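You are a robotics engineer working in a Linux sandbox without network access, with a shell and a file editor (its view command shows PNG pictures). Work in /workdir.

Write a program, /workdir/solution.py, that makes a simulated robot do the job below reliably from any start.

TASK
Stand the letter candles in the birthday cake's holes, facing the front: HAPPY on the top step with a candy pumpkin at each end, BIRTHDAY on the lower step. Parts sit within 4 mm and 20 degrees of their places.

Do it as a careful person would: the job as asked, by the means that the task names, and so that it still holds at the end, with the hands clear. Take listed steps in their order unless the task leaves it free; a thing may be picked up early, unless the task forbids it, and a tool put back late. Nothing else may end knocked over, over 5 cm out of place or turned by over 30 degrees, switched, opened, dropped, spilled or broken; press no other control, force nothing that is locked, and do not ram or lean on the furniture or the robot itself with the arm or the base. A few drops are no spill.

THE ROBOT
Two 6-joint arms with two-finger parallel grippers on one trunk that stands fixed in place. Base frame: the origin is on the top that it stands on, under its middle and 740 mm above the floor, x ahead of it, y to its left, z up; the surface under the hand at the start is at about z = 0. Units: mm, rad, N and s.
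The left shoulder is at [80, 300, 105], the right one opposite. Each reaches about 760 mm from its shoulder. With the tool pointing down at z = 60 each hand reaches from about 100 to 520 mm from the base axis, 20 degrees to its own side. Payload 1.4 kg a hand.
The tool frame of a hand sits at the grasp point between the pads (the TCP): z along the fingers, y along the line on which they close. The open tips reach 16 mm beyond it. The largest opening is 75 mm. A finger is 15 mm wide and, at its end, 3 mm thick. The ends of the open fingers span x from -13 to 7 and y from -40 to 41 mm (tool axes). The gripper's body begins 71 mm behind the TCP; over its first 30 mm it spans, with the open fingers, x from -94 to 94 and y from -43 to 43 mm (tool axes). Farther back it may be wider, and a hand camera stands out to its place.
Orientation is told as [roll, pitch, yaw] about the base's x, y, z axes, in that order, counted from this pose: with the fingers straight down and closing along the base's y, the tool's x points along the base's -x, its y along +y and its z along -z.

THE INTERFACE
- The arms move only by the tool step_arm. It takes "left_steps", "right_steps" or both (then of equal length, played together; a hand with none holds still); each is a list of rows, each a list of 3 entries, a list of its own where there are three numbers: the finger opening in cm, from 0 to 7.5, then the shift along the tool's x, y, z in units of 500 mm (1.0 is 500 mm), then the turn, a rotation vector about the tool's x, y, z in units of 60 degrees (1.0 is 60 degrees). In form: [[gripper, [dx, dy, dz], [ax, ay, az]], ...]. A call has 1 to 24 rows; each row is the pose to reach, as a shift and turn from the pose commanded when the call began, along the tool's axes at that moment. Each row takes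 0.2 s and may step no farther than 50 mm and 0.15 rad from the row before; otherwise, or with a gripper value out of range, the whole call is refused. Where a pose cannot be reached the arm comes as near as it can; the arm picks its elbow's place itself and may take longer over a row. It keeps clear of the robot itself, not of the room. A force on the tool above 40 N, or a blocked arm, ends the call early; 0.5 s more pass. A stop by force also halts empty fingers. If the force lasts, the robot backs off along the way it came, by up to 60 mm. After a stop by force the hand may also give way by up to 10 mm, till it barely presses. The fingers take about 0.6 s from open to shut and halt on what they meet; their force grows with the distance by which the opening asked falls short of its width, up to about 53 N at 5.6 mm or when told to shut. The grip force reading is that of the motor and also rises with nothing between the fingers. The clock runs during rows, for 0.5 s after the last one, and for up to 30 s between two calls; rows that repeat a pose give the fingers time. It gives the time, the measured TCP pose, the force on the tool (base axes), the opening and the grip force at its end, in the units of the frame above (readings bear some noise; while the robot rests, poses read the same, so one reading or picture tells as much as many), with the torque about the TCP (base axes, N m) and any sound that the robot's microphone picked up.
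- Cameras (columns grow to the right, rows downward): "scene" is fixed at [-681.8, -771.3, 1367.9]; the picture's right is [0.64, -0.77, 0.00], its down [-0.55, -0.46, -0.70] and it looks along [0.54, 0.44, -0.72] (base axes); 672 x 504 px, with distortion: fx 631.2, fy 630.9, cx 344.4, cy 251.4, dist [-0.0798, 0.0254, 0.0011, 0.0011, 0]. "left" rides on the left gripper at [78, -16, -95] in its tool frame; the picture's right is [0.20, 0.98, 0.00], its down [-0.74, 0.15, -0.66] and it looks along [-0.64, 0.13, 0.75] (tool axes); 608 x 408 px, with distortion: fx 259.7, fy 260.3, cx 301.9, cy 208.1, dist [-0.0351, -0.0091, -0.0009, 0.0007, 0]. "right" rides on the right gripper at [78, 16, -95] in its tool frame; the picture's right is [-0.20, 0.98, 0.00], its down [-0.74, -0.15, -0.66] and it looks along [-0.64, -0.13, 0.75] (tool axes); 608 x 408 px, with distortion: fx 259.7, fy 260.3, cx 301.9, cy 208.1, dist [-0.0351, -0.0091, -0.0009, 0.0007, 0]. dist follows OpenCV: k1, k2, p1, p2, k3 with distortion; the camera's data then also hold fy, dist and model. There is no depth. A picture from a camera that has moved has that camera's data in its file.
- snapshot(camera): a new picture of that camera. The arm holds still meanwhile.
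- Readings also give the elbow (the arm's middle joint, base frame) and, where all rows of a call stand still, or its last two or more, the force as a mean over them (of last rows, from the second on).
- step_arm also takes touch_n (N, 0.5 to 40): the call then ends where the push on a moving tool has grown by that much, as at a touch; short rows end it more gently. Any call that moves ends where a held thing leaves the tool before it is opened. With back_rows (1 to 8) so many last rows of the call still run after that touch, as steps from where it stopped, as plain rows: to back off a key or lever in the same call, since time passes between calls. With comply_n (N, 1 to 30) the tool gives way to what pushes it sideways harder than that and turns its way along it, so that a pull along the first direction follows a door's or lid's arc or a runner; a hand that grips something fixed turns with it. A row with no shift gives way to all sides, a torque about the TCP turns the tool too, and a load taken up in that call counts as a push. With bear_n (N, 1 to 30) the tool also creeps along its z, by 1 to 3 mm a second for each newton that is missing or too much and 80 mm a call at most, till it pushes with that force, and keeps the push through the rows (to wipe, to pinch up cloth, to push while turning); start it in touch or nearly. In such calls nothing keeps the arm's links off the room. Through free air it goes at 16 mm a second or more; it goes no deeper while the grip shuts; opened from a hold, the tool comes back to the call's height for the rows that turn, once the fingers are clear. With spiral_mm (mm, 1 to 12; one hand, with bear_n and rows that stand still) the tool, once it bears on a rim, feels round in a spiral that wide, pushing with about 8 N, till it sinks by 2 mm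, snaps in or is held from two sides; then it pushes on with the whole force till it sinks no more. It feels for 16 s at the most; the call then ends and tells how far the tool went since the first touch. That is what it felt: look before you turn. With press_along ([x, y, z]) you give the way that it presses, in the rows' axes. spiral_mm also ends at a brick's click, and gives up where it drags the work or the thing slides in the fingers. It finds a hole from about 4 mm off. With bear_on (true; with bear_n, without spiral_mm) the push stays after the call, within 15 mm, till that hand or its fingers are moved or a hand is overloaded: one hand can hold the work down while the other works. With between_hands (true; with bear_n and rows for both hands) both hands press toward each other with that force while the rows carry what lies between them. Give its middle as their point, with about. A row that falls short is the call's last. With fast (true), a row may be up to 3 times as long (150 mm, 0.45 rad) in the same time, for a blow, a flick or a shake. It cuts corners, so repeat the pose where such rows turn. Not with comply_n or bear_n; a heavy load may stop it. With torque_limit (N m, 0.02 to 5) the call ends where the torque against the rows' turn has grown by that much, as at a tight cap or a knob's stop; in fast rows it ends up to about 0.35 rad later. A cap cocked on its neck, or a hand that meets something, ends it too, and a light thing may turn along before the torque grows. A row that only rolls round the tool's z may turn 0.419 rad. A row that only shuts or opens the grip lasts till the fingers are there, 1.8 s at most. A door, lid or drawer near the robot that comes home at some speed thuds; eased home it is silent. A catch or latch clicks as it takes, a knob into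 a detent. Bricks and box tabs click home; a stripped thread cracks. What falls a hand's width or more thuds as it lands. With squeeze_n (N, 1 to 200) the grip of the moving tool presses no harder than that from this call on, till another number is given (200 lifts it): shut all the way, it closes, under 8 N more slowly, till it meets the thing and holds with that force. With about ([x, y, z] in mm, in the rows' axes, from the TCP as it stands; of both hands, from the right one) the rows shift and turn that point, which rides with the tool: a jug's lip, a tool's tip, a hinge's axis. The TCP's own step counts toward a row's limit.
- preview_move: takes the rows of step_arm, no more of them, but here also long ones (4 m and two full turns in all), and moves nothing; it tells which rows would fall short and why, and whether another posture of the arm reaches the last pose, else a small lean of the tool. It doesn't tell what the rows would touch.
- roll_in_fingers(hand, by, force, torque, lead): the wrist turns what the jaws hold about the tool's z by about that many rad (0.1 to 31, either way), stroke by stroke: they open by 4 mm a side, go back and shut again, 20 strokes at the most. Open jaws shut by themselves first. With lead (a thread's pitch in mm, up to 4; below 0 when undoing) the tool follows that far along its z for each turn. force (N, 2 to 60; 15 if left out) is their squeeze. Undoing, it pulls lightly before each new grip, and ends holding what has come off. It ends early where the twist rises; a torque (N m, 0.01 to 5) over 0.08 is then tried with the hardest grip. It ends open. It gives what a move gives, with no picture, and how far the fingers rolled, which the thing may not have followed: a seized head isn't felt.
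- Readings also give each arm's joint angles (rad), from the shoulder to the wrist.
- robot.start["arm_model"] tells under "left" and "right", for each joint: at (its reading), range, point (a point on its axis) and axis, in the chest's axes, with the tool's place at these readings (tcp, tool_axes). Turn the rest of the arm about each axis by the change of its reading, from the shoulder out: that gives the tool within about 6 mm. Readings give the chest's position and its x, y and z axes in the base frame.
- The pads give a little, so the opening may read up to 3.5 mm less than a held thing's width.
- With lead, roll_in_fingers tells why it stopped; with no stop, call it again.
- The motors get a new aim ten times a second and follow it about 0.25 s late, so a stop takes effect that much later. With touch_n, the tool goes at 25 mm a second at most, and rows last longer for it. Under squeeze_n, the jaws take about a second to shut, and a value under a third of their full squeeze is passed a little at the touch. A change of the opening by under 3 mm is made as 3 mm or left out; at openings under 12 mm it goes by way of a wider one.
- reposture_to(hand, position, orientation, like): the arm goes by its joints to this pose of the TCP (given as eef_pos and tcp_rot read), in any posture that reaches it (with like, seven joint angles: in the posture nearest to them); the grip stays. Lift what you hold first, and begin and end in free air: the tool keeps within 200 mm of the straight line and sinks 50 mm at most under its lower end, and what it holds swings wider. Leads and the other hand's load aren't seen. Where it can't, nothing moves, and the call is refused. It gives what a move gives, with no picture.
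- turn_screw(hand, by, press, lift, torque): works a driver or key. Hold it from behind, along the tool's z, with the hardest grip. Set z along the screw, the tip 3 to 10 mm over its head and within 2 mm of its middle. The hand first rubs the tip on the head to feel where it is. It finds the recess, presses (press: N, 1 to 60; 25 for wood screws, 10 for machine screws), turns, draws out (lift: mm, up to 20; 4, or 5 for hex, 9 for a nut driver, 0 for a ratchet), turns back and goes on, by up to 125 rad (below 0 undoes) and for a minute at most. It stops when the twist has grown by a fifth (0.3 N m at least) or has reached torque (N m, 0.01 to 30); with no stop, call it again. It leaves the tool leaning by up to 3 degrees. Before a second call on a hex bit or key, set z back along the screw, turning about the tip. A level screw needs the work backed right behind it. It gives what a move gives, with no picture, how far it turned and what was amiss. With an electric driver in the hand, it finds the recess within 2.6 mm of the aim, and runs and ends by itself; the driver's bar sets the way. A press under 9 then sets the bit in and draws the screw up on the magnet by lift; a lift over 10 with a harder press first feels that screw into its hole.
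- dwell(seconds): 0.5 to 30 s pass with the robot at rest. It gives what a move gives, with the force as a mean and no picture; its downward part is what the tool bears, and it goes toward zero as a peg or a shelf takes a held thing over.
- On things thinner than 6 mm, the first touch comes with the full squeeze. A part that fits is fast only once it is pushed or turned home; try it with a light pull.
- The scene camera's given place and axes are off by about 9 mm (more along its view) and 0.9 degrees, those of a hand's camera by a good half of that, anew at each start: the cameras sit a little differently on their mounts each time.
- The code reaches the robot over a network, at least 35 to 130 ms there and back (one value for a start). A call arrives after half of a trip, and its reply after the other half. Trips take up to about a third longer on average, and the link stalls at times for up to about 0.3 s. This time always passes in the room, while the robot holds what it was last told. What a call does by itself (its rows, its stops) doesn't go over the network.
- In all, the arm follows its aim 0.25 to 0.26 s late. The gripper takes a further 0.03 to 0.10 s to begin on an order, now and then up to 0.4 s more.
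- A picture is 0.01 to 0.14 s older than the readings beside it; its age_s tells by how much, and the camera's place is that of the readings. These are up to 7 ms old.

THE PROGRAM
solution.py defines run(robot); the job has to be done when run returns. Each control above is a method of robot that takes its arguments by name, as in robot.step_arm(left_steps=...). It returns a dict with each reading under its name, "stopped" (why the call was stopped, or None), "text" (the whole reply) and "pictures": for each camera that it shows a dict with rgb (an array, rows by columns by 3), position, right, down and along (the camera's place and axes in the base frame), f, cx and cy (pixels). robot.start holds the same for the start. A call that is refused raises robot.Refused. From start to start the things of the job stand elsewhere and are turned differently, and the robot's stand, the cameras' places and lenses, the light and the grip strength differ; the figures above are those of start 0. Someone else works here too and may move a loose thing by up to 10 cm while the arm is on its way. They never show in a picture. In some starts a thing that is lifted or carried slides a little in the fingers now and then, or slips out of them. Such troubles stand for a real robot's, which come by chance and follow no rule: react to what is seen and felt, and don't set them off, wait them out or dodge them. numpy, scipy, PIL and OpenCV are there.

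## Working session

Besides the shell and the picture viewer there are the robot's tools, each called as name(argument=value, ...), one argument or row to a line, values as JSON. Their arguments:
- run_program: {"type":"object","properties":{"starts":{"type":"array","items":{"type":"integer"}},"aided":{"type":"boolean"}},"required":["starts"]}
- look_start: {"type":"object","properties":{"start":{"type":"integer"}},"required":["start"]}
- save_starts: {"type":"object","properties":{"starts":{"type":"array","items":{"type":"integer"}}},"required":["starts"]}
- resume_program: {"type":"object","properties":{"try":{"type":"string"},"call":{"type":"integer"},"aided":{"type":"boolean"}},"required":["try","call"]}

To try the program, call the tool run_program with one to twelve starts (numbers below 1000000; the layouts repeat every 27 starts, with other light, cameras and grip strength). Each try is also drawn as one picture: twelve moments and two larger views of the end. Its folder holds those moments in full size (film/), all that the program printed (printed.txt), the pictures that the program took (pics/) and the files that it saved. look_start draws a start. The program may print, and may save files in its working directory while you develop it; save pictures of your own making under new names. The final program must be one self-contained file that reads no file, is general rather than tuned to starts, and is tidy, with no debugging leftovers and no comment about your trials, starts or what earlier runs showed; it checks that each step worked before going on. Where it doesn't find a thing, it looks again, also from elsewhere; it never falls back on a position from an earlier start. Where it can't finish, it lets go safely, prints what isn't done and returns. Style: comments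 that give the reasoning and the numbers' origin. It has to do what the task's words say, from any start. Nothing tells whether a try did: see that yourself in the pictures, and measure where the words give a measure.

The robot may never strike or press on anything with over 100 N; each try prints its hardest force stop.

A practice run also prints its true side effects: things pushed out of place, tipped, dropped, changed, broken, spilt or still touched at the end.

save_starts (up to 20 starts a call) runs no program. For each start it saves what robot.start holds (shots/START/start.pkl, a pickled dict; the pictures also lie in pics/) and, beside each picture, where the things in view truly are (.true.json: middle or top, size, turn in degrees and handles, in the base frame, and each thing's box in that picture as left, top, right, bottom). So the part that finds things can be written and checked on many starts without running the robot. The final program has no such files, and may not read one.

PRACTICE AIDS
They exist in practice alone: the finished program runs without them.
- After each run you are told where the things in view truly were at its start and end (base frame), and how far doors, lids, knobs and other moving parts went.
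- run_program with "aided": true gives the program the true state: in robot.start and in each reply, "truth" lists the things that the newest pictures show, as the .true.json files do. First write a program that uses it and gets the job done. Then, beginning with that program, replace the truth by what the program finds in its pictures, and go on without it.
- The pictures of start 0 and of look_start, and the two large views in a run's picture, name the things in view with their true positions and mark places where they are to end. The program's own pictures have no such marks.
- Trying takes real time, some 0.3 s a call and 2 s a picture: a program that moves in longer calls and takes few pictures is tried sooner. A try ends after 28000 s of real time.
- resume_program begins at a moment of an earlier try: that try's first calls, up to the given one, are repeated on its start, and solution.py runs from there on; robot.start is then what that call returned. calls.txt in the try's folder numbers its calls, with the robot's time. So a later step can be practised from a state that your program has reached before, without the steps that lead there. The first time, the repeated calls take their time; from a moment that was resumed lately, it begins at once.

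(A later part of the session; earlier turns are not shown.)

```bash
cd /workdir; cat src/60_arm.py src/70_world.py src/75_things.py
```

```text
# --------------------------------------------------------------------------------------
# An arm: moving it, and what is known of its errors
# --------------------------------------------------------------------------------------

SQUEEZE = 20  # N: some hundred times a candle's weight
MOST_LEAD = np.repeat([10, 2.5 * DEG], 3)  # twice what friction holds back


class Blocked(Exception):
    """A move was stopped by force or fell short."""


class Arm:
    def __init__(self, robot, name):
        self.robot, self.name = robot, name
        self.kin = Kinematics(robot.start["arm_model"][name], np.array(robot.start["chest position"]))
        self.side = 1 if name == "left" else -1
        self.note(robot.start)
        self.given_mount = inv(self.read) @ Picture(robot.start["pictures"][name]).read
        self.errors = np.zeros(15)  # offsets of six joints and of the camera, and three joints' sag
        self.opening = self.width
        self.aim = self.read  # the commanded pose
        self.lead = np.zeros(6)  # how far the command runs ahead of where the tool is to be
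        self.held = None
        self.casts = []

    def note(self, reply):
        self.read = read_pose(reply, self.name)
        self.width = reply[self.name + "_width"]
        self.force = np.array(reply[self.name + "_force"])

    @property
    def mount(self):
        return self.given_mount @ nudge(self.errors[6:12])

    @staticmethod
    def loads(q):
        """The weight's lever on the shoulder, the elbow and the wrist's bend, each about 1."""
        upper, fore, hand = np.sin(np.cumsum(q[1:4]))
        return np.array([upper + 0.7 * fore - 0.3 * hand, fore - 0.5 * hand, -hand])

    def offsets(self, q):
        return self.errors[:6] + np.r_[0, self.errors[12:] * self.loads(q), 0, 0]

    def true_angles(self):
        q = self.kin.angles(self.read)
        return q + self.offsets(q)

    def tool(self):
        return self.kin.tool(self.true_angles())

    def as_read(self, q):
        """The readings at which the joints truly stand at q."""
        return q - self.offsets(q - self.offsets(q))

    def spare(self, T):
        """The room that the joints have left at a tool pose; their ends go by their readings."""
        q = self.kin.angles(T)
        return -1.0 if q is None else self.kin.spare(q - self.offsets(q))

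    def send(self, poses, rest=0, **options):
        """Commands one row for each pose, and rest more that stand still."""
        poses = list(poses) + [poses[-1]] * rest
        for first in range(0, len(poses), 24):
            steps = [six(inv(self.aim) @ T) for T in poses[first:first + 24]]
            rows = [[min(self.opening / 10, 7.5), (x[:3] / 500).tolist(), (x[3:] / (60 * DEG)).tolist()]
                    for x in steps]
            reply = self.robot.step_arm(**{self.name + "_steps": rows}, **options)
            self.note(reply)
            self.aim = self.aim @ nudge(steps[-1])
            if reply["stopped"] or "out of reach" in reply["text"]:
                self.anchor()
                raise Blocked(f"the {self.name} arm was stopped: {reply['stopped'] or 'out of reach'}")

    def follow(self, path):
        """Goes along a finely spaced list of postures, in rows of up to 35 mm and 0.11 rad."""
        poses = [self.kin.tool(self.as_read(q)) for q in path]
        rows = [self.aim]
        for here, ahead in zip(poses, poses[1:]):
            step = six(inv(rows[-1]) @ ahead)
            if np.linalg.norm(step[:3]) > 35 or np.linalg.norm(step[3:]) > 0.11:
                rows.append(here)
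        self.lead = np.zeros(6)
        self.send(rows[1:] + poses[-1:], rest=2)

    def steer(self, goal, point, tolerance, tries=4):
        """Goes straight to a pose nearby. Friction leaves the tool some millimetres off, so a share
        of what is missing is added to the command until a point of the tool is within tolerance.
        Gives that point's miss in the base frame."""
        q = self.kin.angles(goal)
        if self.spare(goal) < -0.02:
            raise Blocked(f"the {self.name} arm can't reach")
        wanted = self.kin.tool(self.as_read(q)) @ pose(p=point)
        for _ in range(tries):
            command = pose(rot(self.lead[3:]) @ wanted[:3, :3], wanted[:3, 3] + self.lead[:3]) @ pose(p=-point)
            way = six(inv(self.aim) @ command)
            count = math.ceil(max(np.linalg.norm(way[:3]) / 12, np.linalg.norm(way[3:]) / 0.07, 1))
            self.send([self.aim @ nudge(way * (k + 1) / count) for k in range(count)], rest=1)
            got = self.read @ pose(p=point)
            miss = np.r_[wanted[:3, 3] - got[:3, 3], rotvec(wanted[:3, :3] @ got[:3, :3].T)]
            self.lead += miss * np.repeat([0.6, 0.4], 3)  # higher gains overshoot where a joint breaks loose
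            self.lead = np.clip(self.lead, -MOST_LEAD, MOST_LEAD)
            if np.linalg.norm(miss[:2]) < tolerance and abs(miss[2]) < tolerance + 1:
                break
        return miss[:3]

    def fingers(self, opening):
        self.opening = opening
        self.send([self.aim], rest=1, squeeze_n=SQUEEZE)

    def anchor(self):
        """Rows count from the commanded pose, which is never reported: this sets it anew."""
        R = self.read[:3, :3] @ DOWN
        turn = [math.atan2(R[2, 1], R[2, 2]), -math.asin(R[2, 0]), math.atan2(R[1, 0], R[0, 0])]
        self.aim, self.lead = self.read, np.zeros(6)
        self.note(self.robot.reposture_to(hand=self.name, position=self.read[:3, 3].tolist(), orientation=turn))

    def look(self):
        return View(self, self.robot.snapshot(camera=self.name)["pictures"][self.name])


class View(Picture):
    """A picture from a hand, with the arm's posture and the things that were found in it."""

    def __init__(self, arm, data):
        super().__init__(data)
        self.arm, self.opening = arm, round(min(arm.width, 75))
        self.angles = arm.kin.angles(self.read @ inv(arm.given_mount))
        self.found = {}
        arm.casts.append(self.cast)
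        self.cast = np.median(arm.casts[:5], axis=0)  # in later, closer views the gripper mirrors the things

    @property
    def camera(self):
        return self.arm.kin.tool(self.angles + self.arm.offsets(self.angles)) @ self.arm.mount

    def pose_of(self, thing):
        return self.found[thing].T if thing in self.found else inv(self.camera) @ thing.pose

    def silhouette(self, T, shape, corner, size):
        """Draws a shape into the part of the picture with that corner and size."""
        mask = np.zeros(4 * size[::-1], np.float32)  # four times as fine, as OpenCV fills a little wide
        for solid in shape.solids:
            uv = np.round(4 * (self.px(apply(T, solid)) - corner) + 1.5).astype(np.int32)
            cv2.fillConvexPoly(mask, cv2.convexHull(uv), 1.0)
        return cv2.resize(mask, tuple(size), interpolation=cv2.INTER_AREA)


# --------------------------------------------------------------------------------------
# What is where. The arms' readings are off by degrees, so the offsets of their joints and
# cameras are worked out together with the places of the things, from all sightings so far.
# --------------------------------------------------------------------------------------

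def spread_of(*sigmas):
    return np.diag(np.square(sigmas))


class Thing:
    """The cake or a block. Each time it is found moved, it gets a new place."""

    def __init__(self, model):
        self.model = model
        self.place = None  # x, y, yaw
        self.inspected = False  # whether the parts on it have been looked for

    @property
    def pose(self):
        return upright(*self.place)

    def seat(self, hole, yaw=0.0):
        """The pose, in this thing's frame, of a part that stands in a hole."""
        return pose(rot([0, 0, yaw]), self.model.holes[hole] + self.model.seat * UP)


class Part:
    """A candle or a pumpkin. local is its pose in the frame of what it stands on or, while it is
    held, of the tool."""

    def __init__(self, kind, on, local):
        self.kind, self.on, self.local = kind, on, local

    @property
    def pose(self):
        return self.on.pose @ self.local

    @property
    def hole(self):
        """The hole that it stands in, if any."""
        off = np.linalg.norm(self.on.model.holes + self.on.model.seat * UP - self.local[:3, 3], axis=1)
        return int(off.argmin()) if off.min() < 5 else None


class World:
    # How far the joints and the cameras' mounts are off at most starts, by the task's figures
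    ERRORS = np.r_[[2.2 * DEG] * 6, [4.5] * 3, [0.35 * DEG] * 3, [1.0 * DEG] * 3]

    def __init__(self, arms):
        self.arms = arms
        self.places, self.sightings = [], []
        self.cake, self.blocks, self.parts = Thing(Cake), [], []
        self.spread = np.diag(np.tile(self.ERRORS, len(arms)) ** 2)

    @property
    def things(self):
        return [thing for thing in [self.cake] + self.blocks if thing.place is not None]

    def free_holes(self, thing, without=None):
        others = [part.local[:3, 3] for part in self.parts if part.on is thing and part is not without]
        return [i for i, hole in enumerate(thing.model.holes) if all(np.linalg.norm(hole - p) > 20 for p in others)]

    def predict(self, arm, angles, place):
        """A thing's pose in an arm's camera (of the tool, without place), how it depends on
        the unknowns, and the covariance that play in the joints and the fit add to it."""
        count = len(self.ERRORS)
        J = np.zeros((6, count * len(self.arms) + 3 * len(self.places)))
        own = J[:, count * self.arms.index(arm):]
        tool, points, axes = arm.kin.chain(angles + arm.offsets(angles))
        where = tool if place is None else upright(*place)
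        T = inv(tool @ arm.mount) @ where
        own[:, 6:12] = -adjoint(inv(T))
        if place is not None:
            own[:, :6] = -adjoint(inv(where)) @ np.c_[np.cross(points, axes), axes].T
            own[:, 12:15] = own[:, 1:4] * arm.loads(angles)
            column = count * len(self.arms) + 3 * [p is place for p in self.places].index(True)
            J[:2, column:column + 2], J[5, column + 2] = where[:2, :2].T, 1
        play = own[:, :12] * np.r_[[0.12 * DEG] * 6, [0.4] * 3, [0.08 * DEG] * 3]
        return T, J, play @ play.T

    def record(self, view, place, fit):
        """Adds a sighting and solves for all the unknowns again (Gauss-Newton)."""
        self.sightings.append((view.arm, view.angles, place, fit))
        count = len(self.ERRORS)
        for _ in range(5):
            now = np.concatenate([arm.errors for arm in self.arms] + [np.zeros(3)] * len(self.places))
            sigma = np.concatenate([self.ERRORS] * len(self.arms) + [(100, 100, 1)] * len(self.places))
            A, b = np.diag(sigma ** -2.0), -now / sigma ** 2
            for arm, angles, where, seen in self.sightings:
                T, J, play = self.predict(arm, angles, where)
                soften = np.linalg.inv(np.eye(6) + seen.info @ play)
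                A += J.T @ soften @ seen.info @ J
                b += J.T @ soften @ (seen.pull - seen.info @ six(inv(seen.T) @ T))
            self.spread = np.linalg.inv(A)
            step = self.spread @ b
            for i, arm in enumerate(self.arms):
                arm.errors += step[count * i:count * (i + 1)]
            for where, change in zip(self.places, step[count * len(self.arms):].reshape(-1, 3)):
                where += change
            if np.abs(step / sigma).max() < 0.05:
                break

    def new_place(self, T, sigma=100.0):
        self.places.append(np.array([T[0, 3], T[1, 3], yaw_of(T)]))
        self.spread = np.pad(self.spread, (0, 3))
        self.spread[-3:, -3:] = spread_of(sigma, sigma, sigma / 100)
        return self.places[-1]

    def expect(self, view, place):
        T, J, play = self.predict(view.arm, view.angles, place)
        return T, J @ self.spread @ J.T + play


# --------------------------------------------------------------------------------------
# Finding the fingers, the cake and the blocks in a view
# --------------------------------------------------------------------------------------

CELL = 7.0  # mm, of the top views that are searched
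FIELD = np.stack(np.meshgrid(np.arange(-60, 680, CELL), np.arange(-680, 680, CELL), indexing="ij"), -1)
SURPRISE = 30.0  # a chi-square of six degrees of freedom passes this once in 25,000 times
CAMERA = np.zeros(3)


def covers(world, view, but=None):
    """All that may hide something in a view, as (pose in the camera, shape)."""
    tool = inv(view.arm.mount)
    out = [(tool, gripper(view.opening))]
    out += [(view.pose_of(thing), thing.model.shape) for thing in world.things if thing is not but]
    out += [(view.pose_of(part.on) @ part.local, part.kind.bulk)
            for part in world.parts if part.on and but not in (part, part.on)]
    if view.arm.held not in (None, but):
        out.append((tool @ view.arm.held.local, CARRIED))
    return out


def find_fingers(world, view):
    """The fingers are always in the picture, and tell how the camera sits on its mount."""
    fit = Fit(view, *world.expect(view, None), lambda T: [finger_edges(view.arm.width)])
    if fit.share > 0.7:
        world.record(view, None, fit)


def fit_thing(world, view, thing, guess, spread):
    others = covers(world, view, thing)
    own = [(part.local, part.kind.bulk) for part in world.parts if part.on is thing]
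    free = world.free_holes(thing)
    if thing is not world.cake and not thing.inspected:  # any of its holes may hold a letter
        own, free = [(pose(p=hole), Letter.bulk) for hole in thing.model.holes], []

    def edges(T):
        groups = thing.model.edges(inv(T)[:3, 3], free)
        P = apply(T, np.concatenate([group[0] for group in groups]))
        shown = ~hidden(CAMERA, P, others + [(T @ local, shape) for local, shape in own], 1.5)
        ends = np.cumsum([len(group[0]) for group in groups])
        return [select(group, keep) for group, keep in zip(groups, np.split(shown, ends))]

    return Fit(view, guess, spread, edges)


@functools.cache
def area_kernels(model):
    """For each yaw in steps of 10 degrees, the weights of the model's areas on the search grid."""
    grid = CELL * (np.moveaxis(np.indices((67, 67)), 0, -1) - 33)
    kernels = {}
    for yaw in np.arange(0, model.turn - 0.01, 10 * DEG):
        u, v = np.moveaxis(grid @ rot([0, 0, yaw])[:2, :2], -1, 0)
        layers = kernels[yaw] = {}
        for colour, z, (half, front, back), weight in model.areas:
            inside = np.minimum(half - np.abs(u), np.minimum(v - front, back - v))
            layers[colour, z] = layers.get((colour, z), 0) + weight * np.clip(inside / CELL + 0.5, 0, 1)
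    return kernels


def likely_poses(view, model, allowed):
    """Where the model's coloured areas match the picture as seen from above, best first."""
    kernels, back, top_views = area_kernels(model), inv(view.camera), {}
    for colour, z in kernels[0]:
        P = apply(back, np.dstack([FIELD, np.full(FIELD.shape[:2], z)]))
        top_views[colour, z] = sample(view.features[colour], view.px(P)) * view.shows(P)
    score = allowed * np.array([sum(cv2.filter2D(top_views[key], -1, kernel, borderType=cv2.BORDER_CONSTANT)
                                    for key, kernel in layers.items()) for layers in kernels.values()])
    # Less than 25 cells' worth of a match is hardly a corner of the thing.
    peaks = np.argwhere((score == ndimage.maximum_filter(score, 5, mode="wrap")) & (score > max(25, score.max() / 2)))
    peaks = sorted(peaks, key=lambda peak: -score[tuple(peak)])[:4]
    return [back @ upright(*FIELD[i, j], list(kernels)[k]) for k, i, j in peaks]


def search(world, view, thing, allowed):
    """The best fit of a thing anywhere on the allowed cells, if it leaves no doubt."""
    def refit(guess, size):
        fit = fit_thing(world, view, thing, guess, size ** 2 * spread_of(1, 1, 1, 0.003, 0.003, 0.007))
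        if fit.share > 0.4:  # its first rounds may have been led astray, so once more from there
            fit = fit_thing(world, view, thing, fit.T, 25 * spread_of(1, 1, 1, 0.005, 0.005, 0.007))
        return fit

    fits = [refit(guess, 14) for guess in likely_poses(view, thing.model, allowed)]
    if not fits:
        return None
    best = max(fits, key=lambda fit: fit.merit)
    # A fit that is one hole off along the rows meets most edges, too.
    pitch = thing.model.holes[1] - thing.model.holes[0]
    best = max([best] + [refit(best.T @ pose(p=k * pitch), 5) for k in (-1, 1)], key=lambda fit: fit.merit)
    lean = math.acos(min(1, (view.camera @ best.T)[2, 2]))
    return best if beyond_doubt(best) and lean < 12 * DEG else None


def beyond_doubt(fit):
    """Right fits meet four fifths of their edges or more, and from nearby are good to a millimetre."""
    return fit.met > 50 and fit.share > 0.76 and np.diag(fit.spread)[:3].max() < 1.5 ** 2


def surprise(world, view, thing, fit):
    T, spread = world.expect(view, thing.place)
    off = six(inv(T) @ fit.T)
    return off @ np.linalg.solve(spread + fit.spread, off)


def within(place, radius):
    return np.linalg.norm(FIELD - place[:2], axis=-1) < radius


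def track(world, view, thing, insist=False):
    """Finds a known thing in a view, also after it was moved. Unless told to insist, it does
    not search for a thing of which little should show."""
    T, spread = world.expect(view, thing.place)
    loose = spread + spread_of(2, 2, 0.5, 0.003, 0.003, 0.02)  # the hands may have nudged it
    fit = fit_thing(world, view, thing, T, loose)
    if fit.seen < 50 and not insist:
        return False
    if fit.met < (14 if insist else 35) or fit.share < 0.7 or fit.moved @ np.linalg.solve(loose, fit.moved) > SURPRISE \
            or np.diag(spread)[:3].max() > 8 ** 2:
        fit = search(world, view, thing, within(thing.place, 170))  # moved by 100 mm, and the arm's error
        if fit is None:
            return False
        if abs(wrap(yaw_of(inv(T) @ fit.T))) > thing.model.turn / 2:
            fit = fit_thing(world, view, thing, fit.T @ upright(0, 0, math.pi), loose)
    if surprise(world, view, thing, fit) > SURPRISE:
        if not beyond_doubt(fit):
            return False
        thing.place = world.new_place(view.camera @ fit.T)
    view.found[thing] = fit
    world.record(view, thing.place, fit)
    return True


def discover(world, view):
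    """Searches a view for the cake and for blocks that are not known yet."""
    for thing in [world.cake] * (world.cake.place is None) + [Thing(Block)]:
        allowed = np.ones(FIELD.shape[:2], bool)
        for known in world.things:
            allowed &= ~within(known.place, 170)
        fit = search(world, view, thing, allowed)
        if fit:
            thing.place = world.new_place(view.camera @ fit.T)
            view.found[thing] = fit
            world.record(view, thing.place, fit)
            if thing is not world.cake:
                world.blocks.append(thing)
```

```bash
cd /workdir; cat src/77_parts.py src/80_plan.py
```

```text
# --------------------------------------------------------------------------------------
# Finding the candles and the pumpkins
# --------------------------------------------------------------------------------------

def patch(image, corner, size):
    return sample(image, corner + np.indices(size[::-1]).transpose(1, 2, 0)[..., ::-1])


def resemblance(view, kind, T, reach):
    """How well a part at the pose T, give or take reach pixels, covers the pixels of its colour
    and no others (0 to 1), and the ray to its middle where it does so best."""
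    shape, colour = kind.pieces[0]
    uv = view.px(apply(T, np.concatenate(shape.solids)))
    corner = np.floor(uv.min(axis=0)).astype(int) - 3
    size = np.ceil(uv.max(axis=0)).astype(int) + 4 - corner
    drawn = cv2.GaussianBlur(view.silhouette(T, shape, corner, size), (0, 0), 0.6)
    seen = patch(view.features[colour], corner - reach, size + 2 * reach)
    both = 2 * cv2.matchTemplate(seen, drawn, cv2.TM_CCORR)
    _, score, _, shift = cv2.minMaxLoc(both / (both + cv2.matchTemplate(seen, drawn, cv2.TM_SQDIFF) + 1e-6))
    return score, view.rays([view.px(apply(T, kind.middle)) + shift - reach])[0]


def onto_level(T, ray, height):
    """Where a ray from the camera meets a level of a thing at the pose T, in the thing's frame."""
    back = inv(T)
    way = back[:3, :3] @ ray
    return back[:3, 3] + way * (height - back[2, 3]) / way[2]


def in_sight(world, view, P, but=None):
    return view.shows(P) & ~hidden(CAMERA, P, covers(world, view, but))


YAWS = np.arange(24) * 15 * DEG


def recognise(world, views, thing, hole):
    """Which part stands at a hole: (kind, its foot's place, the evidence for each yaw), or None."""
    spot = thing.seat(hole)[:3, 3]
    corners = spot + box((-8, 8), (-8, 8), (5, 30))
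    views = [view for view in views if thing in view.found
             and in_sight(world, view, apply(view.pose_of(thing), corners)).all()]
    views = sorted(views, key=lambda view: np.linalg.norm(apply(view.pose_of(thing), spot)))[:4]
    best, most = None, 0.0
    for kind in KINDS.values():
        evidence, places, top = np.zeros(len(YAWS)), [], 0.0
        for view in views:
            T = view.pose_of(thing)
            middle = apply(T, spot + kind.middle)
            scale = view.focal[0] / middle[2]  # pixels to the millimetre
            reach = round(16 * scale)  # a part may stand beside its hole
            around = patch(view.features[kind.pieces[0][1]], view.px(middle) - 2 * reach, np.array([4 * reach] * 2))
            if around.sum() < 120 * scale ** 2:  # the thinnest letter covers twice that many square mm
                continue
            yaws = YAWS[:1 if kind is Pumpkin else 12 if kind.symmetric else 24]
            scores, rays = zip(*[resemblance(view, kind, T @ pose(rot([0, 0, yaw]), spot), reach) for yaw in yaws])
            foot = onto_level(T, rays[np.argmax(scores)], spot[2] + kind.middle[2]) - kind.middle
            if max(scores) > 0.7 and np.linalg.norm(foot - spot) < 20:
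                evidence += scale * np.maximum(np.resize(scores, len(YAWS)) - 0.5, 0)
                top = max(top, *scores)
                places.append(foot)
        if top > 0.78 and evidence.max() > most:
            best, most = (kind, np.median(places, axis=0), evidence), evidence.max()
    return best


def inspect(world, views, thing):
    """Adds the parts that stand in a thing's holes and are not known yet."""
    found = [(hole, recognise(world, views, thing, hole)) for hole in world.free_holes(thing)]
    found = [(hole, *result) for hole, result in found if result]
    # Letters on one block mostly face one way. That settles those that look alike from both sides.
    common = sum((evidence - np.roll(evidence, 12) for _, _, _, evidence in found), np.zeros(len(YAWS)))
    front = np.angle(common @ np.exp(1j * YAWS))
    for hole, kind, foot, evidence in found:
        k = (evidence * (1 + 0.02 * np.sign(np.cos(YAWS - front)))).argmax()
        before, top, after = evidence[[k - 1, k, (k + 1) % len(YAWS)]]
        yaw = YAWS[k] + 7.5 * DEG * (before - after) / (before - 2 * top + after - 1e-9)
        seat = thing.seat(hole, yaw)
        world.parts.append(Part(kind, thing, seat if np.linalg.norm(foot - seat[:3, 3]) < 6 else pose(seat[:3, :3], foot)))
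    thing.inspected = True


def fit_part(world, view, part, guess, spread):
    others = covers(world, view, part)
    pieces = part.kind.pieces + [(POINT, "spike")] * (part.on is None)

    def edges(T):
        eye = inv(T)[:3, 3]
        groups = []
        for shape, colour in pieces:
            group = shape.outline(eye, 2.5 * np.linalg.norm(eye) / view.focal[0]) + (colour,)
            own = [(T, other) for other, _ in pieces if other is not shape] + [(T, FOOT)] * (shape is POINT)
            P = apply(T, group[0])
            groups.append(select(group, ~hidden(CAMERA, P, others, 0.3) & ~hidden(CAMERA, P, own, -0.1)))
        return groups

    return Fit(view, guess, spread, edges)


def confirm(world, view, part):
    """Checks that a standing part is where it is thought to be, and refines its pose."""
    T = view.pose_of(part.on)
    play = 1.0 if part.hole is not None else 5.0
    spread = spread_of(play, play, 1.5, 1.5 * DEG, 1.5 * DEG, 1e-4 if part.kind is Pumpkin else 8 * DEG)
    fit = fit_part(world, view, part, T @ part.local, spread)
    DBG("confirm", view, part, fit)
    if fit.met < 12 or fit.share < 0.55:
        return False
    part.local = inv(T) @ fit.T
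    return True


def check_hold(world, view):
    """Checks that the held part is still in the fingers, and follows it if it has slid."""
    part, tool = view.arm.held, inv(view.arm.mount)
    A = adjoint(inv(part.local) @ pose(p=(0, 0, 10)))  # it slides between the pads and turns about them

    def attempt(slide, turn):
        tip = turn if part.kind is Pumpkin else 0.7 * DEG
        return fit_part(world, view, part, tool @ part.local, A @ spread_of(slide, 0.4, slide, tip, turn, tip) @ A.T)

    firm, slid = attempt(0.6, 0.8 * DEG), attempt(3, 5 * DEG)
    DBG("hold", view, part, firm, slid)
    fit = firm if firm.merit > slid.merit - 8 else slid
    if fit.met < 12 or fit.share < 0.5:
        return False
    part.local = inv(tool) @ fit.T
    return True


# --------------------------------------------------------------------------------------
# Planning: what is in the way, paths, and which grips take a part to its hole
# --------------------------------------------------------------------------------------

HOVER = SPIKE + 13  # the lift at which a spike, or the fingers' ends, are well clear
MARGIN = 18.0  # on long moves the tool cuts corners and trails its command by half of that
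TILTS = np.array([0, 8, 14, 20, 26, 32, 38]) * DEG
# The robot's camera pole and the arms' pedestals
POSTS = Shape([turned([(52, 0), (52, 50)], 8), turned([(35, 0), (35, 500)], 8)]
              + [turned([(55, 0), (55, 140)], 8) + (60, y, 0) for y in (300, -300)], 25)


class Room:
    """Everything that the hands must not touch, but for one part."""

    def __init__(self, world, without=None, floor=0.0):
        self.floor = floor
        standing = [(thing.pose, thing.model.shape) for thing in world.things]
        # The instruction card stands behind the things and leans back by 30 degrees.
        self.rear = max([apply(T, shape.points)[:, 0].max() for T, shape in standing], default=300)
        standing.append((np.eye(4), POSTS))
        self.large = [(inv(T), shape) for T, shape in standing]
        standing += [(part.pose, part.kind.bulk) for part in world.parts if part is not without and part.on]
        self.points = np.concatenate([apply(T, shape.points) for T, shape in standing])

    def clearance(self, T, shape):
        own = apply(T, shape.points)
        gaps = [own[:, 2].min() - self.floor, (self.rear - own[:, 0] + own[:, 2] * math.tan(30 * DEG)).min() + 20]
        gaps += [thing.distance(apply(back, own)).min() for back, thing in self.large]
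        near = np.all((self.points > own.min(axis=0) - 40) & (self.points < own.max(axis=0) + 40), axis=1)
        if near.any():
            gaps.append(shape.distance(apply(inv(T), self.points[near])).min())
        return min(gaps)

    def clearance_of(self, arm, q):
        tool = arm.kin.tool(q)
        gap = self.clearance(tool, hand(round(arm.opening), arm.side))
        if arm.held:
            gap = min(gap, self.clearance(tool @ arm.held.local, CARRIED))
        return gap


LIFTS = np.arange(0, 0.8, 0.04)


def lifted(q, turn):
    """Raising the shoulder alone lifts the hand, and never runs another joint into its end."""
    return q - (0, turn, 0, 0, 0, 0)


def above(room, arm, q):
    """The lowest posture over q that keeps MARGIN from everything, or else the freest."""
    return max((lifted(q, turn) for turn in LIFTS), key=lambda q: min(room.clearance_of(arm, q), MARGIN))


def path_to(world, arm, goal):
    """Up, across and down again. The way across lies over the height of the decorated cake
    everywhere, since things may be moved meanwhile."""
    room, start = Room(world, floor=Cake.height), arm.true_angles()
    up, down = above(room, arm, start), above(room, arm, goal)
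    needed = min(MARGIN, room.clearance_of(arm, up), room.clearance_of(arm, down)) - MARGIN / 2
    arch = np.outer(np.sin(np.linspace(0, math.pi, 121)), (0, 1, 0, 0, 0, 0))
    for rise in (0, 0.1, 0.2, 0.35):
        for across in (np.linspace(up, down, 121), arm.kin.between(up, down, 121)):  # a swing, or straight
            across = across - rise * arch
            if all(room.clearance_of(arm, q) > needed for q in across[::6]):
                return np.r_[np.linspace(start, up, 40), across, np.linspace(down, goal, 40)]
    raise Blocked(f"the {arm.name} arm finds no free way")


def grip(kind, turn, tilt):
    """The tool's pose in a standing part's frame: the fingers close on its two faces (turn 0 or
    pi), and lean along them with the camera going down. The pads' middle is 10 mm past the TCP."""
    return pose(rot([0, 0, turn]) @ DOWN @ rot([0, -tilt, 0]), kind.middle) @ pose(p=(0, 0, -10))


def open_for(kind):
    return round(kind.thickness + 15)


def grip_cost(room, arm, kind, tool):
    """How awkward it is to take or leave a part with this tool pose; infinite if it can't be done."""
    spare = min(arm.spare(T) for T in (tool, raised(tool, HOVER)))
    if spare < 0.02:
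        return math.inf
    gap = min(room.clearance(tool, hand(round(opening), arm.side)) for opening in (kind.thickness, open_for(kind)))
    if gap < 2:
        return math.inf
    return 60 * max(0, 0.12 - spare) + 1.2 * max(0, 8 - gap)


def next_move(world, part, hole):
    """The best route of a part to a hole of the cake: its cost and its first move (arm, grip,
    thing, the part's pose on that thing). Where no single grip serves at both ends, the part is
    stood in a free hole on the way, at any yaw, and taken anew: twice at the most."""
    room, kind, known = Room(world, part), part.kind, {}
    yaws = np.arange(-5, 7) * 30 * DEG

    def costs(T, grips):
        for arm, hold, _ in grips:
            tool = T @ hold
            key = arm, (tool.round(2) + 0).tobytes()
            if key not in known:
                known[key] = grip_cost(room, arm, kind, tool)
            yield known[key]

    def table(stops, grips):
        return np.array([list(costs(thing.pose @ seat, grips)) for thing, seat in stops])

    def best(stops, onward):
        total = table(stops, firsts) + [price for _, _, price in firsts] + np.reshape(onward, (-1, 1))
        stop, first = np.unravel_index(total.argmin(), total.shape)
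        return total[stop, first], (*firsts[first][:2], *stops[stop])

    # At about 20 degrees the hand's camera sees the spike, and the fingers stand clear of neighbours.
    grips = [(arm, grip(kind, turn, tilt), 10 + 8 * abs(tilt - 20 * DEG))
             for arm in world.arms for turn in (yaws if kind is Pumpkin else (0, math.pi)) for tilt in TILTS]
    firsts = [(arm, inv(part.local), 10.0) for arm in world.arms if arm.held is part] \
        or [(arm, hold, price + cost) for (arm, hold, price), cost in zip(grips, costs(part.pose, grips))
            if cost < math.inf]
    if not firsts:
        return math.inf, None
    # A pumpkin is round, so it may arrive at any yaw; facing the front is a little better.
    turns = yaws if kind is Pumpkin else np.zeros(1)
    goals = [(world.cake, world.cake.seat(hole, yaw)) for yaw in turns]
    direct = best(goals, np.abs(turns))
    if direct[0] < 21:  # two moves never cost less
        return direct
    stops = [(thing, thing.seat(index, yaw))
             for thing in world.things for index in world.free_holes(thing, part) for yaw in yaws
             # In another of its own holes it would seem to be set out of its order.
             if thing is not world.cake or index == hole or WANTED[index] != kind.name]
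    extra = np.array([0 if thing is world.cake else 3 for thing, _ in stops])  # blocks have narrower holes
    at_stop, prices = table(stops, grips), np.array([price for _, _, price in grips])
    onward = extra + (at_stop + prices + table(goals, grips).min(axis=0)).min(axis=1)
    onward = np.minimum(onward, extra + (at_stop + prices + (at_stop + onward[:, None]).min(axis=0)).min(axis=1))
    return min(direct, best(stops, onward), key=lambda route: route[0])


@functools.cache
def lookouts(arm):
    """A spread of postures to look from: bearing, radius and height of the TCP, lean and roll."""
    postures = []
    for bearing, radius, z, lean, roll in itertools.product(
            range(-90, 76, 15), range(130, 460, 65), (185, 240, 300), (5, 20, 35, 50), range(-120, 121, 30)):
        turret = rot([0, 0, arm.side * bearing * DEG])
        q = arm.kin.angles(pose(turret @ rot([0, -lean * DEG, 0]) @ rot([0, 0, roll * DEG]) @ DOWN,
                                np.r_[arm.kin.base, z] + radius * turret[:, 0]))
        if arm.kin.spare(q) > 0.12 and q[1] > -35 * DEG and abs(q[4]) < 45 * DEG:  # and not folded up
            postures.append(q)
    return np.array(postures), np.array([inv(arm.kin.tool(q) @ arm.given_mount) for q in postures])


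def best_lookout(world, points, face, tried):
    """The arm and posture whose camera shows the points largest, looks most nearly along
    +-face, and is well away from the places that were tried."""
    room, options = Room(world, floor=Cake.height), []
    for arm in world.arms:
        postures, backs = lookouts(arm)
        P = np.einsum("nij,kj->nki", backs[:, :3, :3], points) + backs[:, None, :3, 3]
        x, y = P[..., 0] / P[..., 2], P[..., 1] / P[..., 2]
        # Well inside the picture, and off the wedge that the shut fingers fill below its middle
        shown = (P[..., 2] > 0) & (np.abs(x) < 0.95) & (np.abs(y) < 0.62) & (y < 1.2 * np.abs(x) - 0.12)
        far = np.linalg.norm(P, axis=2)
        along = np.abs(np.einsum("nij,j,nki->nk", backs[:, :3, :3], face, P)) / far
        worth = np.mean(shown * (0.3 + along) / np.maximum(far, 220), axis=1)
        eyes = -np.einsum("nij,ni->nj", backs[:, :3, :3], backs[:, :3, 3])
        for eye in tried:
            worth *= np.clip(np.linalg.norm(eyes - eye, axis=1) / 150, 0, 1)
        options += [(worth[k], arm, postures[k], eyes[k]) for k in np.argsort(-worth)[:60]
                    if room.clearance_of(arm, postures[k]) > MARGIN]
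    solids = [(thing.pose, thing.model.shape) for thing in world.things]
    _, arm, q, eye = max(options, key=lambda option: option[0] * np.mean(~hidden(option[3], points, solids)))
    tried.append(eye)
    return arm, q
```

```bash
cd /workdir; cat src/90_job.py; echo ------; cat dev/p2.py dev/p1.py dev/dbg.py dev/wrap.py dev/build.sh dev/boot.py dev/rp.py dev/sub.py dev/pics.py
```

```text
# --------------------------------------------------------------------------------------
# The job
# --------------------------------------------------------------------------------------

class Changed(Exception):
    """Something is not as the plan took it to be."""


# Postures as the TCP's bearing (degrees, outward), radius and height, the lean and the roll.
SWEEP = [(35, 230, 220, 19, -100), (-5, 210, 220, 19, -60), (-35, 230, 220, 19, -10), (-58, 280, 220, 19, 35)]


def posture(arm, bearing, radius, z, lean, roll):
    turret = rot([0, 0, arm.side * bearing * DEG])
    return arm.kin.angles(pose(turret @ rot([0, -lean * DEG, 0]) @ rot([0, 0, arm.side * roll * DEG]) @ DOWN,
                               np.r_[arm.kin.base, z] + radius * turret[:, 0]))


def park(world, arm):
    q = posture(arm, *SWEEP[0])
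    if np.abs(arm.true_angles() - q).max() > 0.2:
        arm.follow(path_to(world, arm, q))


def go(world, arm, q):
    for other in world.arms:
        if other is not arm:
            park(world, other)
    arm.follow(path_to(world, arm, q))


def look(world, arm, at=None):
    view = arm.look()
    for thing in sorted(world.things, key=lambda thing: thing is not at):
        track(world, view, thing, insist=thing is at)
    DBG("look", view)
    return view


def look_from_best(world, points, face, tried, at=None):
    arm, q = best_lookout(world, points, face, tried)
    arm.opening = 0
    go(world, arm, q)
    return look(world, arm, at)


def look_over(world, thing, tried):
    """A view of the faces of all that stands on a thing."""
    return look_from_best(world, apply(thing.pose, thing.model.holes + 20 * UP), thing.pose[:3, 1], tried, thing)


def survey(world, robot):
    views = [View(arm, robot.start["pictures"][arm.name]) for arm in world.arms]
    for view in views:
        find_fingers(world, view)
        discover(world, view)
    for arm in world.arms:
        arm.anchor()
        arm.opening = 0
        park(world, arm)
    for arm in world.arms:
        for stand in SWEEP:
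            go(world, arm, posture(arm, *stand))
            views.append(look(world, arm))
            discover(world, views[-1])
    for block in world.blocks:
        views.append(look_over(world, block, []))
        inspect(world, views, block)
    DBG("survey", world)


def seen_pose(view, thing):
    """A thing's pose for the next short move: as this view shows it, with the arm's error in it."""
    if thing not in view.found:
        DBG("BLIND", thing.model.name)
    return view.camera @ view.pose_of(thing)


def overlook(world, arm, thing, tool):
    """Goes over a tool pose, above all that may stand on the thing, and looks."""
    room, hover = Room(world, floor=thing.model.height), raised(tool, HOVER)
    # Drawn back toward the camera's side as far as it must rise, the hand keeps the thing in sight.
    rise = thing.model.height + MARGIN - hover[2, 3] + (55 if arm.held else 15)
    back = hover[:3, 0] * (1, 1, 0) * min(rise, 90) / np.linalg.norm(hover[:2, 0])
    for share in (1, 0.6, 0.3, 0):
        T = pose(p=share * back) @ hover
        if arm.spare(T) > 0.05 and room.clearance_of(arm, above(room, arm, arm.kin.angles(T))) > MARGIN:
            break
    go(world, arm, above(room, arm, arm.kin.angles(T)))
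    return look(world, arm, thing)


def apart(A, B):
    """How far two poses differ, with a degree counted as a millimetre."""
    return np.linalg.norm(six(inv(A) @ B) / np.repeat([1, DEG], 3))


def take(world, part, arm, hold):
    kind, planned = part.kind, part.pose
    arm.opening = open_for(kind)
    view = overlook(world, arm, part.on, planned @ hold)
    base = seen_pose(view, part.on)
    if not confirm(world, view, part):
        DBG("THERE?")
    tool = base @ part.local @ hold
    if apart(part.pose, planned) > 15 or grip_cost(Room(world, part), arm, kind, part.pose @ hold) == math.inf:
        raise Changed(f"the {kind.name} stands otherwise than planned")
    pads = apply(inv(hold), kind.middle)
    arm.steer(raised(tool, HOVER), pads, 2.0)
    for height in (22, 11, 4):
        arm.steer(raised(tool, height), pads, 2.0)
    miss = arm.steer(tool, pads, 0.8)
    before = inv(arm.tool()) @ base @ part.local
    arm.fingers(0)
    DBG("closed", arm, miss, before)
    if abs(arm.width - kind.thickness) > 3:
        raise Changed(f"the fingers did not close on the {kind.name}")
    part.on, part.local, arm.held = None, squared(before, hold), part
    for height in (5, 12, 22, HOVER):
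        arm.steer(raised(tool, height), pads, 2.0, tries=2)


def squared(local, hold):
    """The pads centre a part between them and turn it flat to them: its pose in the tool then."""
    across = local[:3, :3] @ hold[:3, 1]
    return pose(rot(np.cross(across, (0, 1, 0))) @ local[:3, :3], local[:3, 3] * (1, 0, 1))


def put(world, part, arm, thing, seat):
    planned = thing.pose
    view = overlook(world, arm, thing, planned @ seat @ inv(part.local))
    if not check_hold(world, view):
        DBG("HOLD?", arm.width)
    tool = seen_pose(view, thing) @ seat @ inv(part.local)
    if apart(thing.pose, planned) > 15:
        raise Changed(f"the {thing.model.name} has been moved")
    tip = apply(part.local, TIP)
    arm.steer(raised(tool, HOVER), tip, 2.0)
    depth = SPIKE - thing.model.seat
    arm.steer(raised(tool, depth + 8), tip, 1.5)
    arm.send([arm.aim])
    view = look(world, arm, thing)
    if not check_hold(world, view):
        DBG("HOLD?", arm.width)
    old, tool, tip = tool, seen_pose(view, thing) @ seat @ inv(part.local), apply(part.local, TIP)
    DBG("hover", view, part, apply(tool, tip) - apply(old, tip))
    for height, tolerance in ((depth + 4, 1.0), (depth + 1, 1.0), (depth - 3, 2), (9, 2), (5, 2), (2, 2)):
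        miss = arm.steer(raised(tool, height), tip, tolerance, tries=4 if height > depth else 1)
        DBG("down", height, miss, arm.force)
    arm.fingers(open_for(part.kind))
    part.on, part.local, arm.held = thing, seat, None
    for height in (12, 26, HOVER + 8):
        arm.steer(raised(tool, height), tip, 3.0, tries=1)
    arm.send([arm.aim])
    view = look(world, arm, thing)
    if not confirm(world, view, part):
        DBG("STANDS?")


def in_place(world, part, hole):
    return (part.on is world.cake and part.kind.name == WANTED[hole] and part.hole == hole
            and (part.kind is Pumpkin or abs(yaw_of(part.local)) < 12 * DEG))


def fill(world, hole):
    for _ in range(6):
        if any(in_place(world, part, hole) for part in world.parts):
            return True
        held = [arm.held for arm in world.arms if arm.held]
        spare = held or [part for part in world.parts if part.kind.name == WANTED[hole]
                         and not any(in_place(world, part, other) for other in ORDER)]
        if not spare:
            return False
        (cost, move), part = min(((next_move(world, part, hole), part) for part in spare), key=lambda o: o[0][0])
        DBG("move", hole, part, cost, move)
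        if cost == math.inf:
            return False
        arm, hold, thing, seat = move
        try:
            if not held:
                take(world, part, arm, hold)
            put(world, part, arm, thing, seat)
        except Changed as change:
            print(change)
            if "moved" not in str(change) and "otherwise" not in str(change):
                raise
    return False


def run(robot):
    world = World([Arm(robot, name) for name in ("left", "right")])
    survey(world, robot)
    for hole in ORDER:
        if not fill(world, hole):
            print("not done", hole)
    for arm in world.arms:
        park(world, arm)
------
from p1 import *
def links(arm,q):
    p=arm.kin.chain(q)[1]; return np.linspace(p[1:4],p[2:5],7).reshape(-1,3)
LIB={}
def lib(arm):
    if arm.name not in LIB:
        Q=[]
        for bearing,radius,z,lean,roll in itertools.product(range(-100,76,10),range(130,620,50),(130,185,240),(5,20,35,50,65),range(-120,121,30)):
            turret=rot([0,0,arm.side*bearing*DEG])
            q=arm.kin.angles(pose(turret@rot([0,-lean*DEG,0])@rot([0,0,roll*DEG])@DOWN,np.r_[arm.kin.base,z]+radius*turret[:,0]))
            if arm.kin.spare(q)>0.12 and q[1]>-35*DEG and abs(q[4])<45*DEG: Q.append(q)
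        LIB[arm.name]=np.array(Q),np.array([inv(arm.kin.tool(q)@arm.given_mount) for q in Q]),np.array([links(arm,q) for q in Q])
    return LIB[arm.name]
def observer(w,part,arm,hold,th,seat):
    other=w.arms[1-w.arms.index(arm)]; other.opening=0
    T=raised(th.pose@seat,26); tool=T@hold; q=arm.kin.angles(tool)
    pts=apply(T,[(0,0,-22),(0,0,-26),(-11,0,3),(11,0,3),(0,0,-10)]); face=tool[:3,1]
    Q,backs,LK=lib(other)
    P=np.einsum("nij,kj->nki",backs[:,:3,:3],pts)+backs[:,None,:3,3]
    x,y=P[...,0]/P[...,2],P[...,1]/P[...,2]
    shown=((P[...,2]>0)&(np.abs(x)<0.95)&(np.abs(y)<0.62)&(y<1.2*np.abs(x)-0.12)).all(1)
    eyes=-np.einsum("nij,ni->nj",backs[:,:3,:3],backs[:,:3,3]); d=pts[0]-eyes; far=np.linalg.norm(d,axis=1); d/=far[:,None]
    own=pts[0]-(tool@arm.given_mount)[:3,3]; own/=np.linalg.norm(own)
    sine=np.linalg.norm(np.cross(d,own),axis=1); along=np.abs(d@face)
    worth=shown*sine*(0.5+0.5*along)/np.maximum(far,200)
    mine=links(arm,q); H=hand(9,arm.side); hp=apply(tool,H.points)
    room=Room(w,part); solids=[(t.pose,t.model.shape) for t in w.things]+[(p.pose,p.kind.bulk) for p in w.parts if p is not part]+[(tool,H)]
    for n,k in enumerate(np.argsort(-worth)[:1500]):
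        if worth[k]<=0: break
        if np.linalg.norm(LK[k][:,None]-mine,axis=2).min()<130: continue
        t2=other.kin.tool(Q[k]); H2=hand(0,other.side)
        if min(H.distance(apply(inv(tool),apply(t2,H2.points))).min(),H2.distance(apply(inv(t2),hp)).min(),H.distance(apply(inv(tool),LK[k])).min()-45,H2.distance(apply(inv(t2),mine)).min()-45)<35: continue
        if room.clearance_of(other,Q[k])<30: continue
        if hidden(eyes[k],pts+0.03*(eyes[k]-pts),solids).any(): continue
        return far[k],sine[k],along[k]
    return 999,0,0
for s in map(int,sys.argv[1:]):
    w=world_of(s); done=[]; o=''; t0=time.time()
    for hole in ORDER:
        cand=[(next_move(w,p,hole),p) for p in w.parts if p.kind.name==WANTED[hole] and p not in done]
        (cost,mv),p=min(cand,key=lambda c:c[0][0])
        for k in range(5):
            if not np.isfinite(cost): break
            arm,G,th,seat=mv; f,sn,al=observer(w,p,arm,G,th,seat); o+=f" {f:.0f}/{sn*9.9:.0f}{al*9.9:.0f}"+('b' if th is not w.cake else '')
            p.on=th; p.local=seat
            if in_place(w,p,hole): break
            cost,mv=next_move(w,p,hole)
        done.append(p)
    print(s,int(layout(s)[0][2]),o,round(time.time()-t0),flush=True)
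from boot import *
from truth import start
def full_parts(s):
    cake,parts=layout(s); B=blocks_of(parts); out=[]
    for sg,T,names in((1,B[0],'ADBPYR@A'),(-1,B[1],'TH @YHPI')):
        for h,c in zip(Block.holes,names):
            if c==' ': continue
            q=apply(T,h); near=[p for p in parts if p[0]==c and math.hypot(p[1]-q[0],p[2]-q[1])<20]
            out.append(near[0] if near else (c,q[0],q[1],yaw_of(T)/DEG))
    return cake,B,out
def world_of(s,rng=None):
    cake,Bs,parts=full_parts(s); st=start(9); w=World([Arm(R0(st),h) for h in('left','right')])
    if rng is not None:
        for a in w.arms: a.errors[:6]=rng.normal(0,2*DEG,6)
    w.cake.place=w.new_place(upright(cake[0],cake[1],cake[2]*DEG))
    for B in Bs: t=Thing(Block); t.place=w.new_place(B); w.blocks.append(t)
    for c,x,y,yaw in parts:
        t=w.blocks[int(y<cake[1])]; w.parts.append(Part(KINDS['pumpkin' if c=='@' else c],t,inv(t.pose)@upright(x,y,yaw*DEG,28)))
    return w
if __name__=='__main__':
  rng=np.random.default_rng(int(sys.argv[1])) if int(sys.argv[1]) else None
  for s in map(int,sys.argv[2:]):
    w=world_of(s,rng); done=[]; o=''; t0=time.time(); n=0
    for hole in ORDER:
        cand=[(next_move(w,p,hole),p) for p in w.parts if p.kind.name==WANTED[hole] and p not in done]
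        (cost,mv),p=min(cand,key=lambda c:c[0][0]); o+=' '+WANTED[hole][0]+':'
        for k in range(5):
            if not np.isfinite(cost): o+='XXXX'; p.on=w.cake; p.local=pose(p=Cake.holes[hole]); break
            arm,G,th,seat=mv; o+=f'{arm.name[0].upper()}{round(math.acos(min(1,-G[2,2]))/DEG)}'+('b' if th is not w.cake else ''); n+=1
            p.on=th; p.local=seat
            if in_place(w,p,hole): o+='!' if cost>17 and p.kind.name!='pumpkin' else ''; break
            cost,mv=next_move(w,p,hole)
        done.append(p)
    print(s,int(layout(s)[0][2]),n,o,round(time.time()-t0),flush=True)


# ---- development output
np.set_printoptions(precision=1,suppress=True,linewidth=200)
_NOTES=[]
def _n(): return len(REC.log)-1 if 'REC' in globals() else 0
def DBG(what,*a):
    if what=='look':
        v,=a; v.call=_n(); print(f'[{_n()}] look',v.arm.name,' '.join(f"{t.model.name}:{f.met}/{f.seen}@{t.place[0]:.0f},{t.place[1]:.0f},{t.place[2]/DEG:.0f}" for t,f in v.found.items()))
        _NOTES.append(dict(what='look',call=_n(),arm=v.arm.name,mount=v.arm.mount,camera=v.camera,opening=v.opening,found={t.model.name:f.T for t,f in v.found.items()},held=v.arm.held and (v.arm.held.kind.name,v.arm.held.local)))
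    elif what=='confirm':
        v,p,f=a; print(f'    confirm {p.kind.name} {f.met}/{f.seen}',f.moved[:3],f.moved[3:]/DEG)
        _NOTES.append(dict(what='confirm',call=v.call,kind=p.kind.name,T=f.T,mount=v.arm.mount,opening=v.opening))
    elif what=='hold':
        v,p,f,g=a; d=lambda f: f'{f.met}/{f.seen} tip {apply(inv(inv(v.arm.mount)@p.local)@f.T,TIP)-TIP} rot {f.moved[3:]/DEG}'
        print(f'    hold {p.kind.name} firm',d(f),'slid',d(g))
        _NOTES.append(dict(what='hold',call=v.call,kind=p.kind.name,T=f.T,T2=g.T,local=p.local,mount=v.arm.mount,opening=v.opening))
    elif what=='survey':
        w,=a; print('parts',' '.join(f'{p.kind.name}{p.hole}/{yaw_of(p.local)/DEG:.0f}' for p in w.parts),'places',len(w.places))
        for m in w.arms: print(m.name,m.errors[:6]/DEG,m.errors[6:9],m.errors[9:]/DEG)
    elif what=='move':
        hole,p,cost,mv=a
        print(f'[{_n()}] MOVE hole {hole} {p.kind.name} cost {cost:.1f}',*((mv[0].name,'tilt %.0f'%(math.acos(min(1,-mv[1][2,2]))/DEG),mv[2].model.name,mv[3][:3,3],round(yaw_of(mv[3])/DEG)) if mv else ()))
    elif what=='closed':
        m,miss,before=a; print(f'[{_n()}]  closed width {m.width} miss',miss,'y %.1f'%before[1,3])
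    elif what=='hover': print('    hover shift',a[2])
    elif what=='down': print(f'    [{_n()}] h{a[0]:.0f}',a[1],'F',a[2])
    else: print(f'[{_n()}]',what,*a)


# ---- development wrapper
import pickle as _pickle, traceback as _tb, time as _time
class _Rec:
    def __init__(s,r): s._r=r; s.start=r.start; s.log=[('start',{},s._strip(r.start))]
    def _strip(s,r):
        r=dict(r); r['pictures']={k:{a:b for a,b in v.items() if a!='rgb'} for k,v in (r.get('pictures') or {}).items()}; return r
    def __getattr__(s,n):
        f=getattr(s._r,n)
        def g(**k):
            try: r=f(**k)
            except Exception as e:
                s.log.append((n,k,'refused '+str(e))); raise
            s.log.append((n,k,s._strip(r))); return r
        return g if n!='Refused' else f
_run=run
def run(robot):
    global REC
    REC=_Rec(robot); t=_time.time()
    try: _run(REC)
    except Exception: print(_tb.format_exc())
    finally:
        _pickle.dump(REC.log,open('log.pkl','wb')); _pickle.dump(_NOTES,open('notes.pkl','wb')); print('calls',len(REC.log),'real',round(_time.time()-t),'cpu',round(_time.process_time())); print(' '*2600)
cd /workdir; cat src/*.py dev/dbg.py $@ dev/wrap.py > solution.py; python -m pyflakes solution.py 2>/dev/null | head; python -c "import ast;ast.parse(open('solution.py').read())"
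import glob,json,pickle,sys,os,time
def DBG(*a): pass
for f in sorted(x[:-3] for x in os.listdir('/workdir/src') if x.endswith('.py')): exec(open(f'/workdir/src/{f}.py').read())
from mont import mont
from truth import layout
np.set_printoptions(precision=2,suppress=True,linewidth=200)
def loadrun(run):
    """list of (name,kwargs,reply) with pictures filled in"""
    d=f'/workdir/runs/{run}'; L=pickle.load(open(d+'/log.pkl','rb'))
    F={c:sorted(glob.glob(f'{d}/pics/*_{c}.png'),key=lambda f:int(os.path.basename(f).split('_')[0])) for c in('left','right','scene')}
    for i,(n,k,r) in enumerate(L):
        if isinstance(r,dict):
            for c,p in r['pictures'].items(): p['file']=F[c].pop(0); p['rgb']=cv2.imread(p['file'])[...,::-1]
    return L
class R0:
    def __init__(s,st): s.start=st
def surveys():
    out={}
    for d in sorted(glob.glob('/workdir/runs/009_*')):
        L=loadrun(os.path.basename(d)); s=int(d.split('start')[1]); pics=[]
        for n,k,r in L:
            if n=='snapshot': pics.append((k['camera'],r['pictures'][k['camera']],last[k['camera']+'_width']))
            else: last=r
        out[s]=(L[0][2],pics)
    import logs
    for run,s in(('005_start3',3),('006_start15',15)):
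        S=logs.snaps(run,['block','cake']); out[s]=(pickle.load(open(f'/workdir/shots/{s}/start.pkl','rb')),[(x['h'],x['pic'],x['r'][x['h']+'_width']) for x in S if x['h']!='scene'])
    return out
def blocks_of(parts):
    out=[]
    for sg in(1,-1):
        P=np.array([p[1:3] for p in parts if p[2]*sg>0 and p[0]!='@']); best=None
        H=np.array([(u,v) for u in(-84,-28,28,84) for v in(-40,40)])
        for yaw in np.arange(-140,-40,0.25):
            Q=H@rot([0,0,yaw*DEG])[:2,:2].T
            for h in Q:
                c=P[0]-h
                d=P[:,None]-(Q+c)[None]; j=np.linalg.norm(d,axis=2).argmin(1); e=d[np.arange(len(P)),j]; c=c+e.mean(0); e=((e-e.mean(0))**2).sum()
                if best is None or e<best[0]: best=(e,c,yaw)
        out.append(upright(*best[1],best[2]*DEG))
    return out
def draw(pic,T,groups,im=None,k=2):
    if im is None: im=cv2.resize(pic.rgb[...,::-1].astype(np.uint8),None,fx=k,fy=k,interpolation=cv2.INTER_CUBIC)
    for j,g in enumerate(groups):
        P=apply(T,g[0]); P=P[pic.shows(P)]
        for u in pic.px(P): cv2.circle(im,tuple(np.round((u+.5)*k-.5).astype(int)),1,[(255,0,0),(0,255,0),(0,0,255),(255,0,255),(255,255,0)][j%5],-1)
    return im
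class EndOfLog(Exception): pass
class Replay:
    """plays a try's replies back, whatever is asked"""
    class Refused(Exception): pass
    def __init__(s,run,stop=10**9): s.L=loadrun(run); s.start=s.L[0][2]; s.log=[0]; s.stop=stop
    def __getattr__(s,n):
        def f(**k):
            i=len(s.log)
            if i>=min(len(s.L),s.stop): raise EndOfLog()
            if s.L[i][0]!=n:
                if n!='snapshot' and s.L[i][0]=='snapshot': return next(r for m,_,r in s.L[i::-1] if m!='snapshot')
                while n=='snapshot' and s.L[i][0]!=n:
                    s.log.append(0); i+=1
                    if i>=len(s.L): raise EndOfLog()
            s.log.append(0); return s.L[i][2]
        return f
def truth_of(r):
    t=r.get('truth'); return (t['things'] if isinstance(t,dict) else t) or []
from boot import *
import boot,traceback
exec(open('/workdir/dev/dbg.py').read(),boot.__dict__)
def replay(run,stop=10**9):
    R=boot.REC=Replay(run,stop)
    try: boot.run(R)
    except Exception as e:
        tb=e.__traceback__; fr={}
        while tb: fr[tb.tb_frame.f_code.co_name]=tb.tb_frame.f_locals; tb=tb.tb_next
        if not isinstance(e,EndOfLog): traceback.print_exc(limit=-2)
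        return fr
if __name__=='__main__': replay(sys.argv[1],*map(int,sys.argv[2:]))
def sub(p,*pairs):
    p=p if p.startswith('/') else '/workdir/src/'+p; s=open(p).read()
    for a,b in pairs:
        assert a in s,(p,a)
        s=s.replace(a,b)
    open(p,'w').write(s)
def between(p,a,b,new):
    p=p if p.startswith('/') else '/workdir/src/'+p; s=open(p).read(); i=s.index(a); j=s.index(b,i) if b else len(s)
    open(p,'w').write(s[:i]+new+s[j:])
from boot import *
# usage: pics.py scale cols run:call,call ...
ims=[];lab=[]
for a in sys.argv[3:]:
    run,calls=a.split(':'); L=loadrun(run)
    for c in calls.split(','):
        for p in L[int(c)][2]['pictures'].values(): ims.append(np.ascontiguousarray(p['rgb'][::-1,::-1,::-1])); lab.append(f'{run}:{c}')
mont(ims,int(sys.argv[2]),'/workdir/view/a.png',float(sys.argv[1]),lab)
```

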